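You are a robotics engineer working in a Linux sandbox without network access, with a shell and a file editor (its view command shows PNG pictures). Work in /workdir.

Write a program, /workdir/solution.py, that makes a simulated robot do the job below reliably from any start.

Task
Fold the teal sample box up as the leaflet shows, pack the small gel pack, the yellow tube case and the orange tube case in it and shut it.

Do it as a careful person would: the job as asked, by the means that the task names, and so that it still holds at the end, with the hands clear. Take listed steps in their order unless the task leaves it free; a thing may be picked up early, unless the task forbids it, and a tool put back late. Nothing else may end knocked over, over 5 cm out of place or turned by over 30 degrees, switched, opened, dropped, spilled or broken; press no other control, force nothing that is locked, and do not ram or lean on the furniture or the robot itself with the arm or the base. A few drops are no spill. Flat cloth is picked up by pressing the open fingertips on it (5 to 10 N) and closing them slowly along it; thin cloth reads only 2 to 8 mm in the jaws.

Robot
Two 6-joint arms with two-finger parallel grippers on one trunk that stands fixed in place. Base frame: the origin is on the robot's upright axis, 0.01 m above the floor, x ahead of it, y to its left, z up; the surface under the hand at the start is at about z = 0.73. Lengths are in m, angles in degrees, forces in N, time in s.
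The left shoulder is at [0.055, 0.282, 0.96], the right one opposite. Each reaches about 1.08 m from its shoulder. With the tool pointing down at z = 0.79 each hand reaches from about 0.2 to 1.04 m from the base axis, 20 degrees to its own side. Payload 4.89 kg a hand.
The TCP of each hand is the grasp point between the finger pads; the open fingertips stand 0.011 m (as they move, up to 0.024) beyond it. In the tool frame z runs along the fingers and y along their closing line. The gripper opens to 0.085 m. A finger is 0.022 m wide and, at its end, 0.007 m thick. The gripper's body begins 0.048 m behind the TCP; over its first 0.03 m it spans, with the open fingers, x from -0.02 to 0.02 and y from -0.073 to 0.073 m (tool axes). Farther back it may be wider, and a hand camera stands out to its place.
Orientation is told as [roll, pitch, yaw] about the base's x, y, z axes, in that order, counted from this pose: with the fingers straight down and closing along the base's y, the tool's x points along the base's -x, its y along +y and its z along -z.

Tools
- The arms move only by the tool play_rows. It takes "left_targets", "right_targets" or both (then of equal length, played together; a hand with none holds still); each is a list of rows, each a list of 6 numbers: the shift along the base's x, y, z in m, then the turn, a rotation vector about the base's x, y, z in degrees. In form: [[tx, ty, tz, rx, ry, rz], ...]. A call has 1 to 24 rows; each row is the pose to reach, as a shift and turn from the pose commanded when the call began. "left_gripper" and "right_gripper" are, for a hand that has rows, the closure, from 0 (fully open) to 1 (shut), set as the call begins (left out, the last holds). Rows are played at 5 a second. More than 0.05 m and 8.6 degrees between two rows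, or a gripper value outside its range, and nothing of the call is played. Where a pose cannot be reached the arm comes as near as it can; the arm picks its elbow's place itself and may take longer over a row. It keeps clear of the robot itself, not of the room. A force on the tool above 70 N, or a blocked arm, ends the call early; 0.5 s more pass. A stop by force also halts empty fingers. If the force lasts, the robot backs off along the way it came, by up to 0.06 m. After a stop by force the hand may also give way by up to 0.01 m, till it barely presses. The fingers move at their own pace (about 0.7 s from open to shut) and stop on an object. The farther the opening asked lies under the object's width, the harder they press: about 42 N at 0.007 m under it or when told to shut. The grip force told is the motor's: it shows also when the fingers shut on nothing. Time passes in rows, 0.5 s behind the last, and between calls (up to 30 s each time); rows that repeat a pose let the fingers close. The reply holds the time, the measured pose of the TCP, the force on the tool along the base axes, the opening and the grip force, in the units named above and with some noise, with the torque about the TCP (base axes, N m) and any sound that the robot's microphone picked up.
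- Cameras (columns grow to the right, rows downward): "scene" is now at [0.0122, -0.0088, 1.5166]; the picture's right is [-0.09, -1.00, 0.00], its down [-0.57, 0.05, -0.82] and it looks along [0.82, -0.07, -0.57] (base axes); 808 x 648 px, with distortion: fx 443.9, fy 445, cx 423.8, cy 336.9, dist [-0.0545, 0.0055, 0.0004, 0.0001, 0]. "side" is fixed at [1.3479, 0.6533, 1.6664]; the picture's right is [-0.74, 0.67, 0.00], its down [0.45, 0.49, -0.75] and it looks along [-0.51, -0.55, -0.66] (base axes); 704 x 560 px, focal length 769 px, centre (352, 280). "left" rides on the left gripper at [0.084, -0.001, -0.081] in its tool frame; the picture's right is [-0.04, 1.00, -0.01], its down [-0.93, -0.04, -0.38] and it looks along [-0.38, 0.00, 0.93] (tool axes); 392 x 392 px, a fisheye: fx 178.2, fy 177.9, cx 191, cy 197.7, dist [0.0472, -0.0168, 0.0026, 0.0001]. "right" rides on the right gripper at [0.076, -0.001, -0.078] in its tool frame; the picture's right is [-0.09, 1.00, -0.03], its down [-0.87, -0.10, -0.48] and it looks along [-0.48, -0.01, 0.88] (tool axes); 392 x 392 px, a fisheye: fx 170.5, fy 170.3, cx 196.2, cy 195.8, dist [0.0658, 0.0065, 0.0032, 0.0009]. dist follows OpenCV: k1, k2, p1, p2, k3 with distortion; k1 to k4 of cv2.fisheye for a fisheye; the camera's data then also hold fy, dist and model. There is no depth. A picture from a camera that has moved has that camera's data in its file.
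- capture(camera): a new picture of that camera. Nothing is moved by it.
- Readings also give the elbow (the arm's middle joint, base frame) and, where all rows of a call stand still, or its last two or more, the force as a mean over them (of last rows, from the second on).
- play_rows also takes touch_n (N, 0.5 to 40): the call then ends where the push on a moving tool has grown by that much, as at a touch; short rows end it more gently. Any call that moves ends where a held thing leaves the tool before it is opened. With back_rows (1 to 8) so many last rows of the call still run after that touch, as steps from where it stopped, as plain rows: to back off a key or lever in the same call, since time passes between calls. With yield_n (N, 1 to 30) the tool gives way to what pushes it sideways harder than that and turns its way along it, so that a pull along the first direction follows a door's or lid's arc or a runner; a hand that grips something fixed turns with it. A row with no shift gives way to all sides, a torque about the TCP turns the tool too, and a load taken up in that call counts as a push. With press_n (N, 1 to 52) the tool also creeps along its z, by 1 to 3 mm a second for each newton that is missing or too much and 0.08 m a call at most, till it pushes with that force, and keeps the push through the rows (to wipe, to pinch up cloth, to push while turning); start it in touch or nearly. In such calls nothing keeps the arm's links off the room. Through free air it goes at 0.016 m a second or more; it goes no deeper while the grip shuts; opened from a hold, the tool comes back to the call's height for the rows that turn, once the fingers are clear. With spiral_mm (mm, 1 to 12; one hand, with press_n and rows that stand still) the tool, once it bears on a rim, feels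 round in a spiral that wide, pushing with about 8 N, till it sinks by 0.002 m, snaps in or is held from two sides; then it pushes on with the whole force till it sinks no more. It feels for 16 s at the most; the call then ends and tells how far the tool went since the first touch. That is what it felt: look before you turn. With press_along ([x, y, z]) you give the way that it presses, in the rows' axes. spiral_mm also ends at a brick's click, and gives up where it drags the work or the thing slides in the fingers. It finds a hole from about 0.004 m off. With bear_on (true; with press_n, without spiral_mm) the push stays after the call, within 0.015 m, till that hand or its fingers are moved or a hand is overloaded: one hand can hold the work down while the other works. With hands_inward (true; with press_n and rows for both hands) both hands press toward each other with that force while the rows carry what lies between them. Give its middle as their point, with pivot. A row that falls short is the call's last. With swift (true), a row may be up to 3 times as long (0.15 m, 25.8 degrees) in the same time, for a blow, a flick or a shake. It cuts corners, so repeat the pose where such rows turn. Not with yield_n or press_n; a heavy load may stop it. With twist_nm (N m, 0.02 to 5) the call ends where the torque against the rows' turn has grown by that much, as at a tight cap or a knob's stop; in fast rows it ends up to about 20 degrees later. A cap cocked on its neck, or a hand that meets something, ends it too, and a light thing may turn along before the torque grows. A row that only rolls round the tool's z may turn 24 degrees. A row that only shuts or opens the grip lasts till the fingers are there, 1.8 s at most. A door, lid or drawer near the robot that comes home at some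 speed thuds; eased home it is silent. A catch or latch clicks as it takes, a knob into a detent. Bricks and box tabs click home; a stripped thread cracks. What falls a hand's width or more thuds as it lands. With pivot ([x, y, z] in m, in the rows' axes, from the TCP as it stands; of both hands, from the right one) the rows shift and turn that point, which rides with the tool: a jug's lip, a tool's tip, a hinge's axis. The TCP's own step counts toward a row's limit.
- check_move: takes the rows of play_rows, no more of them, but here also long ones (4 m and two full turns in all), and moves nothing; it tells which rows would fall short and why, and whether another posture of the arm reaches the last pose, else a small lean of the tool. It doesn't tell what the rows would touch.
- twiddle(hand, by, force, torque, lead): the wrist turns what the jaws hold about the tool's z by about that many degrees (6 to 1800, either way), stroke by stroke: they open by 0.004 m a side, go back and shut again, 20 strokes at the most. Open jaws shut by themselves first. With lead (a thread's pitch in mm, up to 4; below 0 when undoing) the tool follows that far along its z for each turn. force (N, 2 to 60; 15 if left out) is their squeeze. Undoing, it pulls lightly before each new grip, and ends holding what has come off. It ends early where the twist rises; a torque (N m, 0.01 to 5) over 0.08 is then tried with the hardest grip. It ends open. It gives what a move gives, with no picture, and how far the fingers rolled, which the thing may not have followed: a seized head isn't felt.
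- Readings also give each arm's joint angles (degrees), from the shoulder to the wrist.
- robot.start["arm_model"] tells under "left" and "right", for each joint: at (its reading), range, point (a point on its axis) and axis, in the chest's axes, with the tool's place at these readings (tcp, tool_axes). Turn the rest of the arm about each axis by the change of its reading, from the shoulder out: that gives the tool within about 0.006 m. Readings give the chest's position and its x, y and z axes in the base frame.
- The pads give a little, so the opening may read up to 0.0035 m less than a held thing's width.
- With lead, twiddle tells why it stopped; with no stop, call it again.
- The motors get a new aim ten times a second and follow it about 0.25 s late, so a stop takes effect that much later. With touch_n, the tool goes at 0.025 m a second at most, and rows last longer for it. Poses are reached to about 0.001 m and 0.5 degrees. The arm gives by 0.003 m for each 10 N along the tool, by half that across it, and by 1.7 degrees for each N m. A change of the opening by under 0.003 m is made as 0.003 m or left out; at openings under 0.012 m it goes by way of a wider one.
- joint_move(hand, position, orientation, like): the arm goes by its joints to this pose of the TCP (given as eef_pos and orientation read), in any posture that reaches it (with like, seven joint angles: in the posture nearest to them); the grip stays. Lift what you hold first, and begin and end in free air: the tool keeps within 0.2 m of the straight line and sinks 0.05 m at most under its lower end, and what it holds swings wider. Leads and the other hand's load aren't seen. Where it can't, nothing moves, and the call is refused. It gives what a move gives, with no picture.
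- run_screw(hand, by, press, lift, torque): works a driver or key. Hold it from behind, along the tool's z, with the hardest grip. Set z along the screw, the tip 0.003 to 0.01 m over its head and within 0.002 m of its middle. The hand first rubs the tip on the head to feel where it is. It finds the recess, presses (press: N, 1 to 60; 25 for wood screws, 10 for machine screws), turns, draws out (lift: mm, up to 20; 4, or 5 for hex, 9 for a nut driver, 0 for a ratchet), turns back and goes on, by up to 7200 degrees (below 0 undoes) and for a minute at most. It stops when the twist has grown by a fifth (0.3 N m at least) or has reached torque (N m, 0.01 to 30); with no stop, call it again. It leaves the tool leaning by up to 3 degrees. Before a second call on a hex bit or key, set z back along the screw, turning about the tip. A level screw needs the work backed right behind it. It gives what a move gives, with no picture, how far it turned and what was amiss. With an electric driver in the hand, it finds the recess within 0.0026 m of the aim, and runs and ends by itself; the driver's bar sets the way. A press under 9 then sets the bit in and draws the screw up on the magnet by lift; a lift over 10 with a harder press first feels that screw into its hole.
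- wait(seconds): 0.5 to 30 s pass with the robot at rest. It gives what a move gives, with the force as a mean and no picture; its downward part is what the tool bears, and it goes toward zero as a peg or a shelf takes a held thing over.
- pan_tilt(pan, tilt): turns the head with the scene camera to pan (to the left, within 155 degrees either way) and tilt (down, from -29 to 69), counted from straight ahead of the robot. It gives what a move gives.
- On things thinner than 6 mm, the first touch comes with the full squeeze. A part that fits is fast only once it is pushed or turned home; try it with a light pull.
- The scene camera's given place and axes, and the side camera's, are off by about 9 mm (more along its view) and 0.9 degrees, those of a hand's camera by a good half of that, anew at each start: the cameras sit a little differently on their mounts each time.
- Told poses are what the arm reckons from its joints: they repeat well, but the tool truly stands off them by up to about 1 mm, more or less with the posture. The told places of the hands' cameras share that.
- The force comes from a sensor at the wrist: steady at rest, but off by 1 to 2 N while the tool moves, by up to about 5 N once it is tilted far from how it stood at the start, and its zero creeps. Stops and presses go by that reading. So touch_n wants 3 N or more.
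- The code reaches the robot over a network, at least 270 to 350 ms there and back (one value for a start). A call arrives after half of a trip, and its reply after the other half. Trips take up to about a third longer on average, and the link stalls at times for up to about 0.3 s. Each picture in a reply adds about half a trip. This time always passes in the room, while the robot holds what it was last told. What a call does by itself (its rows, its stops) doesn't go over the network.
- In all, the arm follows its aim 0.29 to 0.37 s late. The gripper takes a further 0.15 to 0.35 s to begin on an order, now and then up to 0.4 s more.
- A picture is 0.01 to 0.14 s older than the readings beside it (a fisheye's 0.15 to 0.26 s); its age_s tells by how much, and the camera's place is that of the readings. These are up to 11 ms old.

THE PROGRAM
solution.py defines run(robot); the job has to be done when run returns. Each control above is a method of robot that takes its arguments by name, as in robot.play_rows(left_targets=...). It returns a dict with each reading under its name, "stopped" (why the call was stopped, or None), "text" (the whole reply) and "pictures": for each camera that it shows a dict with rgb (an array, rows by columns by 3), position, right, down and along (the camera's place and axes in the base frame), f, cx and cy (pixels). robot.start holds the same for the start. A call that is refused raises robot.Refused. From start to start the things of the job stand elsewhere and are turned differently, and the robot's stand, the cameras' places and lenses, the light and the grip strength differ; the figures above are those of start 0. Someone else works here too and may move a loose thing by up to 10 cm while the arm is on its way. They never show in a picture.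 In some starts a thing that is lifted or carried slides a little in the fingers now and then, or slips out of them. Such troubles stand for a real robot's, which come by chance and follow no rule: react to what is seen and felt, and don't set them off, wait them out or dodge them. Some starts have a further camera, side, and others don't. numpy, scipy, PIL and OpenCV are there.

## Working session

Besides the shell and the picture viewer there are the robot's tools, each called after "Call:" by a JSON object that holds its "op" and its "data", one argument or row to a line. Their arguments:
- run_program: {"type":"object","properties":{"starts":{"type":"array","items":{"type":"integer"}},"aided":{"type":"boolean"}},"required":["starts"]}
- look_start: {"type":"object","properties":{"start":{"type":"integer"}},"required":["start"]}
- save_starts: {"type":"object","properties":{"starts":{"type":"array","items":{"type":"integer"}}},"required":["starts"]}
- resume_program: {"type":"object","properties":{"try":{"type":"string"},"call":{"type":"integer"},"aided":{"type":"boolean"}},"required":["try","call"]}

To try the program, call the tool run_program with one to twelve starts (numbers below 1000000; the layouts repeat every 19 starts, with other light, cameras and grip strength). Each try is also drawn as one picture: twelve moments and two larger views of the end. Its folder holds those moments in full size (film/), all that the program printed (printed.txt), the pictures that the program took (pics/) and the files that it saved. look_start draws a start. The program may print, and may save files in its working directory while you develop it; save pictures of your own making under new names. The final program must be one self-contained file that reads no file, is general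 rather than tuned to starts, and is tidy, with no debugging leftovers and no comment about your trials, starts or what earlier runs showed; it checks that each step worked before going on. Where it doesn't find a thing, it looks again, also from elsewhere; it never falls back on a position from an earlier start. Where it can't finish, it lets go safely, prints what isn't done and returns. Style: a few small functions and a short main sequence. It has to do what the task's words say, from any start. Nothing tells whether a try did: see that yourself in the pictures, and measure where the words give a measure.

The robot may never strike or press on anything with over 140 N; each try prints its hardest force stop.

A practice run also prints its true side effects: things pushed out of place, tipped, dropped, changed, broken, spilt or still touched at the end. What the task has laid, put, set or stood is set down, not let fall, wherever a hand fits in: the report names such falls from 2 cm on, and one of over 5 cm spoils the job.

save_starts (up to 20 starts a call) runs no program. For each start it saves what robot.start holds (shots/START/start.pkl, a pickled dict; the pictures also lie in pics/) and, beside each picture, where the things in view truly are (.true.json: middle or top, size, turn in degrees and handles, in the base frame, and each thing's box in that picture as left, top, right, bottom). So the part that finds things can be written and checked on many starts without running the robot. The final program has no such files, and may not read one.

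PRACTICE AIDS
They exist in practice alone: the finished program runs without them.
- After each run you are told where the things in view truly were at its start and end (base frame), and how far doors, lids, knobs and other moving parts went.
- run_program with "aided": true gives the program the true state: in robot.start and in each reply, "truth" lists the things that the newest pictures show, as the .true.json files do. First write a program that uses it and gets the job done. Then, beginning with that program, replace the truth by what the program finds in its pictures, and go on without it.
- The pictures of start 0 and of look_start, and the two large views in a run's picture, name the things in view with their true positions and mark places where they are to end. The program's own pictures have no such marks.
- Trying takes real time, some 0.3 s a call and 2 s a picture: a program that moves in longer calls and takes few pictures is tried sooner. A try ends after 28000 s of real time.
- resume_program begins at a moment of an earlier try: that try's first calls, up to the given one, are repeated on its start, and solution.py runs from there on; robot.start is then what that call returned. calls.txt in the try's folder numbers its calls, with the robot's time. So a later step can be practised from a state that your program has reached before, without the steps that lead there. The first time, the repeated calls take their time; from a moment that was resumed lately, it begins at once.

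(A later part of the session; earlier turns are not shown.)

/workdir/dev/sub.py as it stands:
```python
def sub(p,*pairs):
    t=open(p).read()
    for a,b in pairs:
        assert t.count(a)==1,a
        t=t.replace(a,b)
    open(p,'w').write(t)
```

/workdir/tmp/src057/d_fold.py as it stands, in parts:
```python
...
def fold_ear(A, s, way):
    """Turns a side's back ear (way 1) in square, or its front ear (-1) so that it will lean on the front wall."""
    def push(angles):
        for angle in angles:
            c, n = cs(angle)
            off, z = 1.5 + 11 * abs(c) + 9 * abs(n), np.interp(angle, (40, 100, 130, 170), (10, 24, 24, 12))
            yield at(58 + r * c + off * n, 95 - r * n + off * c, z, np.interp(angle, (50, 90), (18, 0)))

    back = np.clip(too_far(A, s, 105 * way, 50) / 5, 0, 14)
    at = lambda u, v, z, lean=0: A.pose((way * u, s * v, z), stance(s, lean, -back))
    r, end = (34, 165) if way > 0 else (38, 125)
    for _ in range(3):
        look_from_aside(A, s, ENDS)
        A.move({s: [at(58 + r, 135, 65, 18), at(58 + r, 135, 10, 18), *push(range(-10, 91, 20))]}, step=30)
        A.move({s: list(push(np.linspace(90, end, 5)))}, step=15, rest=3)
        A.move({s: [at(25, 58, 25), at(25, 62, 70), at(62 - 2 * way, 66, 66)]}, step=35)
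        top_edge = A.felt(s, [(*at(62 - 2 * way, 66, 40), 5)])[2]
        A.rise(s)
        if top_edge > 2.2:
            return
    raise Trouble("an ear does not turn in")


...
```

```bash
cd /workdir && cat src/dev.py | head -80; grep -n -B3 -A1 felt runs/057_start68/log.txt | grep -A1 -B3 fold_ear | cut -c1-260
```

```text
# ---- development only
import inspect, json
LOG = open('log.txt', 'w'); AIMS = open('aims.txt', 'w')
def log(*a): print(*a, file=LOG, flush=True)
SHORT = {'left side':'LS','right side':'RS','left front ear':'LFE','right front ear':'RFE','left back ear':'LBE','right back ear':'RBE','front wall':'FW','wall top':'WT','inner wall':'IW','back wall':'BW','lid':'LID','left lid wing':'LW','right lid wing':'RW','lid flap':'FL'}
PTS = {('', 'centre'):(0,0),(' left side','pivot'):(0,91.5),(' right side','pivot'):(0,-91.5),(' front wall','pivot'):(-61.5,0),(' back wall','pivot'):(61.5,0)}
LIDPTS = {(' lid','centre'):(163.4,0),(' lid','pivot'):(106.5,0),(' lid flap','pivot'):(220,0),(' left lid wing','pivot'):(163.4,87),(' right lid wing','pivot'):(163.4,-87)}
KNOWN = ('stops so far','time_s','left_','right_','chest','head pan','left joints','right joints')
def things(r): return {t['name']: t for t in r.get('truth', [])}
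def true_frame(r, pts=PTS):
    th = things(r)
    ks = [k for k in pts if 'teal sample box' + k[0] in th]
    if len(ks) < 2: return None
    a = np.array([[*pts[k], 1.5] for k in ks]); b = 1000 * np.array([th['teal sample box' + k[0]][k[1]] for k in ks])
    P, Q = a - a.mean(0), b - b.mean(0)
    yaw = np.degrees(np.arctan2((P[:,0]*Q[:,1]-P[:,1]*Q[:,0]).sum(), (P[:,:2]*Q[:,:2]).sum()))
    return Frame(b.mean(0) - turn(Z, yaw) @ a.mean(0), yaw)
def fmt(v, d=1): return '(' + ' '.join('%.*f' % (d, x) for x in v) + ')'
PREV = {}; BOTH = ('lock_front',)
def caller():
    fs = [f for f in inspect.stack()[2:8] if not f.function.startswith(('_', '<'))]
    return '/'.join(f.function for f in fs[:2][::-1]) if fs[0].function in ('felt', 'grip', 'bear', 'rise', 'look') else fs[0].function
def show(A, note, hands):
    r = A.reply; th = things(r); b = th.get('teal sample box')
    bs = '' if not b else 'box%s y%.0f t%.0f' % (fmt(A.box.local(1000 * np.array(b['centre'])), 0), (b['yaw'] + 180 - A.box.yaw) % 180 - 90, b['tilt'])
    bs = bs.replace('-0', '0')
    if PREV.get('bs') == bs: bs = ''
    elif bs: PREV['bs'] = bs
    now = {v: round(th['teal sample box ' + k]['now']) for k, v in SHORT.items() if 'teal sample box ' + k in th}
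    ch = ' '.join('%s%d' % kv for kv in now.items() if abs(PREV.get(kv[0], 0) - kv[1]) > 1); PREV.update({k: v for k, v in now.items() if abs(PREV.get(k, 0) - v) > 1})
    def hand(s):
        p, R = A.measured(s); w = 1000 * A.read(s, 'width')
        return '%s%s F%s%s' % (HANDS[s][0].upper(), fmt(A.box.local(p + 24 * R[:, 2]), 0), fmt(A.force(s)), ' w%.1f g%.0f' % (w, A.read(s, 'grasp_force')) if w > 0.5 else '')
    log('%5.1f %s' % (r['time_s'], note), *map(hand, hands), bs, ch, *[l[:400 if 'reach' in l else 130].replace('the force on the tool changed by as much as was asked; the commanded pose now lies', 'touch') for l in r['text'].splitlines() if not l.startswith(KNOWN)])
def state(A):
    d = {k: v for k, v in vars(A).items() if isinstance(v, (int, float))}
    print(json.dumps([A.reply['time_s'], dict(d, aim=[x.tolist() for s in HANDS for x in A.aim[s][:2]], box=[A.box.origin.tolist(), float(A.box.yaw)], home=[A.home.origin.tolist(), float(A.home.yaw)], mounts={k: v.tolist() for k, v in A.mounts.items()})]), file=AIMS, flush=True)
_move, _felt, _fit, _spot, _init = Arms.move, Arms.felt, fit_box, spot, Arms.__init__
def _m(A, ways, *a, **k):
    try: return _move(A, ways, *a, **k)
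    finally: show(A, caller(), [s for s in HANDS if s in ways or caller() in BOTH]); state(A)
def _f(A, *a):
    f = _felt(A, *a); log('      felt', fmt(f, 2)); return f
def _b(A, views, outline, widths, cameras=()):
    last = A.box; ok = _fit(A, views, outline, widths, cameras)
    T = true_frame(A.reply, PTS if outline is tray_outline else {**PTS, **LIDPTS}); c = (0, 0, 0)
    def stat(v):
        points, normals, rays = edge_rays(v, A.box, outline, 5); eye, axes = v.eye()
        eye, rays = A.box.local(eye), rays @ axes.T @ A.box.axes
        good = abs(((eye + rays * (points - eye)[:, 2:] / rays[:, 2:] - points) * normals).sum(1)) < 2
        return '%.0f+%.0f/%d' % (*(normals[good, :2] ** 2).sum(0), len(points))
    log('      fit', ok, *map(stat, views), 'moved', fmt([*(last.local(A.box.world(c)) - c)[:2], A.box.yaw - last.yaw]), 'ERR ' + fmt([*(T.local(A.box.world(c)) - c), A.box.yaw - T.yaw]) if T else '', *[fmt(A.mounts[c]) for c in cameras])
    if False and not cameras and (not ok or T and norm((T.local(A.box.world(c)) - c)[:2]) > 3):
        A.box = Frame((*T.origin[:2], last.origin[2]), T.yaw) if T else last; ok = True; log('      OVERRIDE')
    state(A)
    return ok
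def _s(view, name, *a):
    f = _spot(view, name, *a); t = things(CUR[0].reply).get(name)
    log('      spot', view.camera, name[:3], *['%s y%.0f %.0fx%.1f' % (fmt(CUR[0].box.local(q.frame.origin)[:2], 0), (q.frame.yaw - CUR[0].box.yaw + 90) % 180 - 90, q.length, q.width) for q in f],
        'ERR ' + fmt(f[0].frame.local(1000 * np.array(t['centre']))) + (' y%.1f %s' % ((t['yaw'] - f[0].frame.yaw + 45) % 90 - 45, fmt(1000 * np.array(t['size']), 0)) if 'yaw' in t else '') if t and f else '')
    return f
_up = front_is_up
def front_is_up(A, u):
    v = View(A, "scene")
    log('      up', u, fmt([v.sees(teal, A.box.world([(u + d, y, 3) for y in range(-72, 73, 8)])).mean() for d in (-10, 0, 5, 10, 15, 20, 30)], 2)); return _up(A, u)
CUR = []
def _i(A, robot):
    _init(A, robot); CUR[:] = [A]
    if STATE:
        v = [np.array(x) for x in STATE['aim']]
        vars(A).update(STATE); A.home = Frame(*STATE['home'])
        A.aim, A.box, A.mounts = {1: (v[0], v[1]), -1: (v[2], v[3])}, Frame(*STATE['box']), {k: np.array(x) for k, x in STATE['mounts'].items()}
Arms.move, Arms.felt, fit_box, spot, Arms.__init__ = _m, _f, _b, _s, _i
37:      felt (1.14 5.37 -8.40)
38-119.3 crease R(-0 -138 74) F(-0.6 -0.1 0.2)  
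--
41-126.6 fold_ear R(-69 -57 21) F(-1.5 -1.0 0.2) box(-2 0 1) y0 t0 RS90 RFE97
42-129.3 fold_ear R(-48 -55 23) F(-2.2 -0.2 0.7)  RFE128
43-131.4 fold_ear R(-63 -65 66) F(0.6 -0.5 0.8)  RS76 RFE71
44:135.5 fold_ear/felt R(-64 -65 41) F(-1.0 1.7 5.1)  RS82 RFE58
45:      felt (-1.49 2.21 4.10)
46-138.8 fold_ear/rise R(-64 -65 74) F(-1.0 0.1 0.5)  
--
49-146.7 fold_ear R(69 -60 21) F(0.6 -0.4 0.4)  RS88 RBE96
50-149.3 fold_ear R(29 -71 13) F(-0.6 0.8 0.5)  RS84 RBE165
51-151.4 fold_ear R(59 -66 65) F(-0.3 0.2 1.5)  RS80 RBE88
52:155.4 fold_ear/felt R(60 -64 43) F(-0.5 2.1 7.8)  RS91 RBE86
53:      felt (0.03 2.15 6.00)
54-158.7 fold_ear/rise R(60 -64 74) F(-0.4 0.2 0.4)  RS89
--
59-172.3 fold_ear L(-69 57 22) F(-1.5 0.5 -0.6) box(-1 0 1) y0 t0 LFE98
60-174.9 fold_ear L(-49 56 24) F(-1.4 -0.3 0.2)  LFE129
61-177.2 fold_ear L(-64 66 67) F(-0.1 -0.1 0.1)  LS74 LFE71
62:181.1 fold_ear/felt L(-64 67 40) F(-0.2 0.0 0.5)  LS79 LFE55
63:      felt (-0.47 -0.18 0.30)
64-184.4 fold_ear/rise L(-64 67 76) F(-0.1 -0.0 -0.8)  
--
67-192.1 fold_ear L(-68 57 22) F(-0.4 0.2 -0.2)  LFE98
68-194.8 fold_ear L(-49 55 24) F(-0.5 -0.1 0.2)  LFE125
69-196.9 fold_ear L(-64 66 67) F(0.2 -0.2 0.0)  LS74 LFE72
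70:200.9 fold_ear/felt L(-64 66 41) F(-0.1 -0.6 0.2)  LS79 LFE56
71:      felt (-0.34 -0.24 0.40)
72-204.2 fold_ear/rise L(-64 67 75) F(-0.1 0.3 -0.2)  
--
75-211.9 fold_ear L(-68 57 23) F(-1.1 0.2 -0.2)  LFE98
76-214.6 fold_ear L(-49 56 24) F(-1.0 -0.2 -0.3)  LFE126
77-216.6 fold_ear L(-64 66 67) F(-0.1 -0.5 0.4)  LS74 LFE74
78:220.6 fold_ear/felt L(-64 66 42) F(-0.9 -2.2 5.3)  LS81 LFE56
79:      felt (-1.02 -1.79 5.10)
80-224.0 fold_ear/rise L(-64 66 75) F(-0.4 -0.1 -0.5)  
--
83-231.8 fold_ear L(68 61 22) F(0.8 0.4 -0.5) box(-2 0 1) y0 t0 LS86 LBE96
84-234.5 fold_ear L(29 73 14) F(0.1 -1.0 0.4) box(-1 -1 1) y0 t0 LS81 LBE166
85-236.6 fold_ear L(60 66 66) F(-0.4 -0.5 -0.1)  LS79 LBE89
86:240.8 fold_ear/felt L(60 65 44) F(-0.7 -3.3 7.8)  LS91 LBE84
87:      felt (-0.22 -2.45 8.20)
88-244.1 fold_ear/rise L(60 65 75) F(-0.7 -0.2 -0.2)  LS87
--
```

View /workdir/runs/057_start68/film.png

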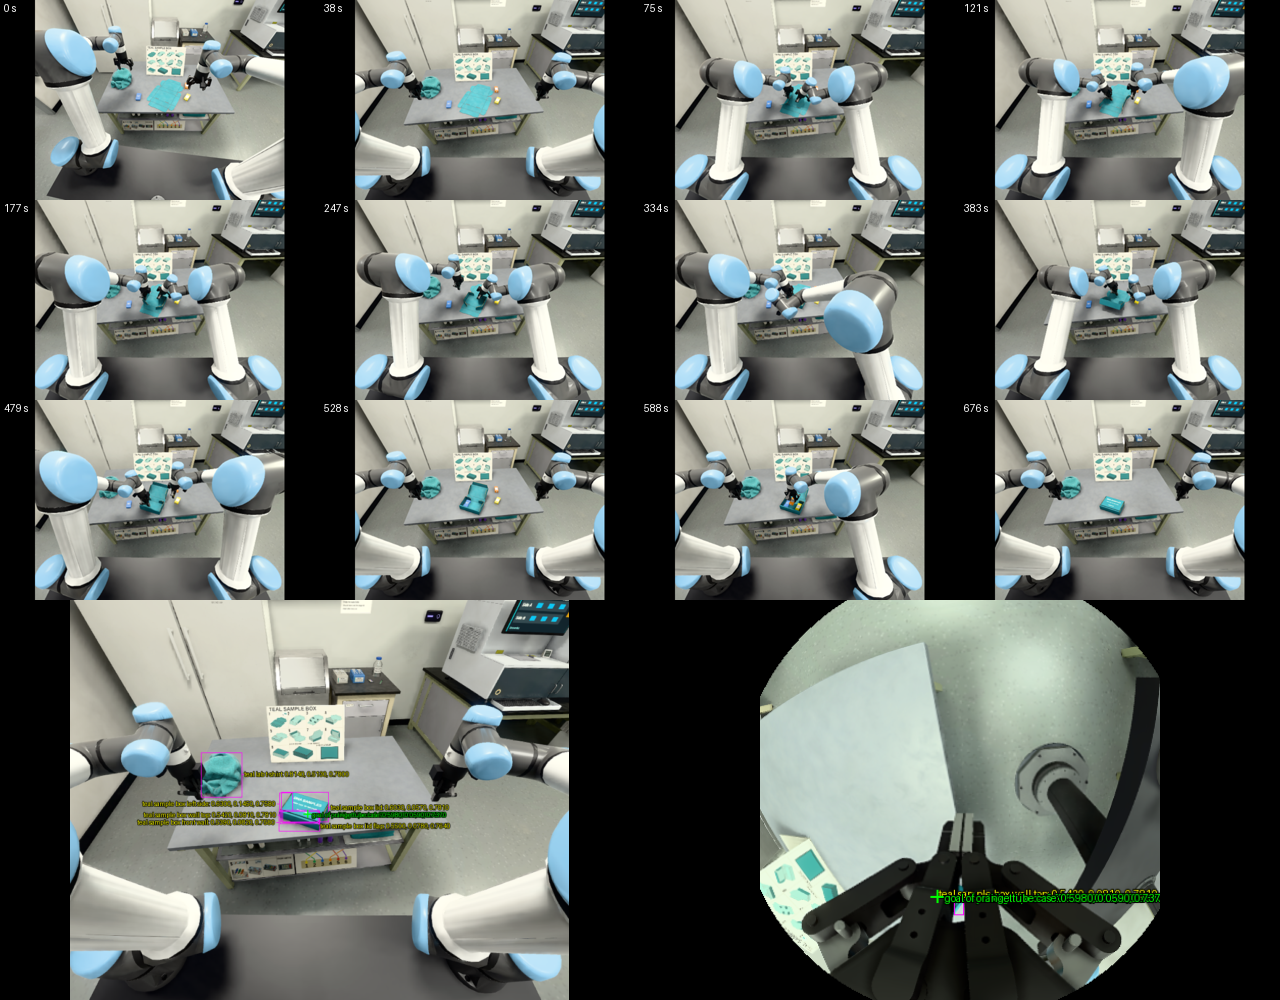

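```bash
cd /workdir && for d in runs/057_*; do echo $d; grep -B2 -A1 '^      felt' $d/log.txt | grep -A3 -E 'fold_ear [LR]\(-6' | grep -v '^--' | cut -c1-120 | paste - - - - | sed 's/fold_ear//g; s/  */ /g'; done
```

```text
runs/057_start57
134.7 R(-64 -66 66) F(0.1 0.2 -0.3) RS76 RFE70	138.6 /felt R(-64 -65 42) F(-1.9 1.7 3.8) RS83 RFE57	 felt (-1.90 1.48 3.80)	142.1 /rise R(-64 -65 75) F(-0.5 0.0 -0.5) 
181.2 L(-64 66 66) F(0.7 0.1 -0.4) LS75 LFE71	185.1 /felt L(-64 65 42) F(-1.0 -0.9 3.8) LS81 LFE56	 felt (-1.57 -1.41 4.70)	188.4 /rise L(-64 65 75) F(0.1 -0.2 -0.9) box(1 -1 2) y-1 t0 
runs/057_start58
132.1 R(-64 -66 66) F(0.4 -0.1 0.1) RS77 RFE72	135.9 /felt R(-64 -63 46) F(-1.4 4.0 10.5) RS86 RFE62	 felt (-1.76 4.18 10.40)	139.1 /rise R(-64 -63 75) F(0.1 -0.1 -0.6) 
176.7 L(-64 67 67) F(0.2 -0.8 0.3) LS75 LFE72	180.7 /felt L(-64 67 42) F(-0.0 -1.7 4.4) LS80 LFE54	 felt (-0.16 -0.91 3.80)	184.0 /rise L(-64 67 75) F(0.4 -0.2 0.8) 
runs/057_start59
162.0 L(-64 66 65) F(-0.1 -0.7 -0.4) LS76 LFE71	165.8 /felt L(-65 65 42) F(-1.1 -2.2 3.6) LS83 LFE57	 felt (-0.65 -1.51 4.00)	169.1 /rise L(-65 64 75) F(-0.4 0.1 -0.3) 
204.9 R(-64 -66 67) F(-0.4 0.2 -1.1) RS74 RFE71	208.7 /felt R(-64 -66 42) F(-1.7 0.8 3.6) RS80 RFE55	 felt (-1.09 0.71 4.90)	211.8 /rise R(-64 -66 75) F(-0.8 -0.2 -1.4) 
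runs/057_start60
162.7 L(-64 66 66) F(0.1 -0.1 0.4) LS76 LFE72	166.6 /felt L(-64 65 42) F(-1.9 -2.8 6.1) LS82 LFE56	 felt (-1.74 -2.76 5.40)	169.8 /rise L(-64 65 75) F(-0.5 0.1 0.6) 
206.5 R(-64 -65 67) F(1.1 -0.2 -0.4) RS76 RFE71	210.4 /felt R(-64 -65 42) F(-0.1 2.2 3.6) RS82 RFE54	 felt (-1.24 2.01 3.70)	213.6 /rise R(-64 -65 75) F(0.6 0.1 -0.5) 
runs/057_start61
166.1 L(-63 66 66) F(0.7 0.0 0.1) LS76 LFE72	170.2 /felt L(-64 65 42) F(-0.8 -1.5 4.2) LS82 LFE57	 felt (-2.10 -1.56 4.90)	173.4 /rise L(-63 65 75) F(-0.0 -0.9 -0.1) 
211.8 R(-64 -67 66) F(0.6 -0.2 -0.1) RS75 RFE72	215.7 /felt R(-63 -66 42) F(-0.6 1.8 4.6) RS81 RFE56	 felt (-0.91 1.72 5.00)	218.9 /rise R(-63 -66 75) F(0.4 0.4 -0.5) 
runs/057_start62
125.5 R(-64 -66 66) F(0.8 0.1 -0.2) RS76 RFE72	129.3 /felt R(-64 -65 41) F(-0.9 2.1 4.7) RS82 RFE55	 felt (-1.68 1.62 5.40)	132.5 /rise R(-64 -65 75) F(0.4 -0.3 -0.5) 
168.8 L(-64 66 66) F(0.6 0.4 0.4) LS77 LFE71	172.6 /felt L(-63 65 42) F(-1.0 -1.0 5.0) LS82 LFE59	 felt (-1.74 -1.38 4.70)	175.9 /rise L(-63 65 74) F(0.6 0.1 -0.3) 
runs/057_start63
169.5 R(-63 -65 65) F(0.6 0.1 -0.2) RS76 RFE71	173.5 /felt R(-64 -65 42) F(0.0 1.6 3.7) RS82 RFE58	 felt (-0.61 1.59 3.50)	176.8 /rise R(-63 -64 74) F(0.2 0.3 -0.2) 
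213.6 L(-63 66 67) F(-0.1 -0.6 0.3) LS75 LFE71	217.6 /felt L(-63 66 42) F(-1.4 -1.7 5.0) LS81 LFE56	 felt (-1.25 -1.03 4.90)	220.8 /rise L(-62 66 76) F(-0.6 0.0 -0.8) 
runs/057_start64
146.7 R(-64 -66 66) F(1.2 0.6 -0.9) RS75 RFE70	150.7 /felt R(-64 -65 41) F(-0.7 1.5 3.6) RS82 RFE56	 felt (-1.64 1.78 4.90)	154.1 /rise R(-64 -65 75) F(0.7 -0.0 0.0) 
192.2 L(-64 66 66) F(-0.2 0.1 -0.1) LS75 LFE72	196.2 /felt L(-64 66 42) F(-1.0 -1.1 4.2) LS80 LFE54	 felt (-0.80 -1.00 4.40)	199.5 /rise L(-65 67 75) F(-0.2 0.2 -0.8) 
runs/057_start65
124.7 L(-64 66 65) F(0.4 0.8 1.1) LS77 LFE72	128.5 /felt L(-63 64 42) F(-2.0 -1.5 4.2) LS84 LFE58	 felt (-2.03 -2.63 3.00)	131.7 /rise L(-63 63 75) F(-0.0 -0.1 -1.1) 
167.6 R(-64 -66 67) F(1.0 0.9 -0.3) box(1 1 1) y1 t0 RS75 RFE72	171.4 /felt R(-64 -66 41) F(-0.2 2.0 4.3) RS84 RFE52	 felt (-0.77 1.27 4.00)	174.5 /rise R(-64 -66 75) F(0.3 0.7 -0.2) RFE55
runs/057_start66
126.9 R(-64 -66 66) F(0.4 -0.5 -0.1) RS76 RFE71	130.8 /felt R(-64 -65 42) F(-0.9 1.1 4.5) RS81 RFE58	 felt (-1.80 1.25 4.90)	134.1 /rise R(-64 -65 76) F(-0.3 -0.5 -0.7) 
170.5 L(-64 66 67) F(0.7 -0.4 -0.6) LS75 LFE72	174.4 /felt L(-64 66 42) F(-0.8 -1.9 5.7) LS80 LFE55	 felt (-1.68 -1.66 6.10)	177.6 /rise L(-64 66 76) F(-0.2 0.3 -0.2) box(-1 -1 1) y-1 t0 
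runs/057_start67
167.2 L(-64 66 66) F(0.6 0.1 0.0) LS75 LFE71	171.0 /felt L(-64 66 42) F(-0.7 -1.6 5.2) LS81 LFE56	 felt (-1.04 -1.62 4.50)	174.2 /rise L(-63 66 75) F(-0.2 0.1 -0.5) 
210.5 R(-64 -66 66) F(0.4 -0.4 -0.1) RS75 RFE71	214.3 /felt R(-64 -66 42) F(-0.8 1.0 3.9) RS81 RFE55	 felt (-1.44 0.82 3.80)	217.6 /rise R(-65 -66 75) F(-0.2 -0.3 -0.3) 
runs/057_start68
131.4 R(-63 -65 66) F(0.6 -0.5 0.8) RS76 RFE71	135.5 /felt R(-64 -65 41) F(-1.0 1.7 5.1) RS82 RFE58	 felt (-1.49 2.21 4.10)	138.8 /rise R(-64 -65 74) F(-1.0 0.1 0.5) 
177.2 L(-64 66 67) F(-0.1 -0.1 0.1) LS74 LFE71	181.1 /felt L(-64 67 40) F(-0.2 0.0 0.5) LS79 LFE55	 felt (-0.47 -0.18 0.30)	184.4 /rise L(-64 67 76) F(-0.1 -0.0 -0.8) 
196.9 L(-64 66 67) F(0.2 -0.2 0.0) LS74 LFE72	200.9 /felt L(-64 66 41) F(-0.1 -0.6 0.2) LS79 LFE56	 felt (-0.34 -0.24 0.40)	204.2 /rise L(-64 67 75) F(-0.1 0.3 -0.2) 
216.6 L(-64 66 67) F(-0.1 -0.5 0.4) LS74 LFE74	220.6 /felt L(-64 66 42) F(-0.9 -2.2 5.3) LS81 LFE56	 felt (-1.02 -1.79 5.10)	224.0 /rise L(-64 66 75) F(-0.4 -0.1 -0.5) 
```

```bash
cd /workdir && python3 - <<'E'
import sys; sys.path.insert(0,'dev')
from sub import sub
sub('src/d_fold.py',("at(62 - 2 * way, 66, 66)","at(66 - 6 * way, 68, 66)"),("at(62 - 2 * way, 66, 40)","at(66 - 6 * way, 68, 40)"))
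E
grep -n "66 - 6" src/d_fold.py; ./mk.sh; LIMIT=15 ELBOW=15 timeout 500 python3 dev/dry.py 0 2 7 11 2>&1 | tail -20
```

```text
79:        A.move({s: [at(25, 58, 25), at(25, 62, 70), at(66 - 6 * way, 68, 66)]}, step=35)
80:        top_edge = A.felt(s, [(*at(66 - 6 * way, 68, 40), 5)])[2]
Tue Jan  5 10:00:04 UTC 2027
0 calls 154 time 380 | clear lock_front:499 12 (12, 4) | clear lock_front:500 2 (11, 3) | clear lock_front:501 7 (11, 3)
2 calls 154 time 381 | clear lock_front:499 12 (11, 5) | clear lock_front:500 2 (10, 4) | clear lock_front:501 7 (10, 4) | clear lock_front:506 15 (18, 24) | clear fold_back_wall:537 10 (12, 24) | clear fold_back_wall:538 9 (12, 24)
7 calls 154 time 381 | clear lock_front:499 12 (12, 4) | clear lock_front:500 2 (11, 3) | clear lock_front:501 7 (11, 3)
11 calls 154 time 380 | clear lock_front:499 12 (12, 4) | clear lock_front:500 2 (11, 3) | clear lock_front:501 7 (11, 3)
```

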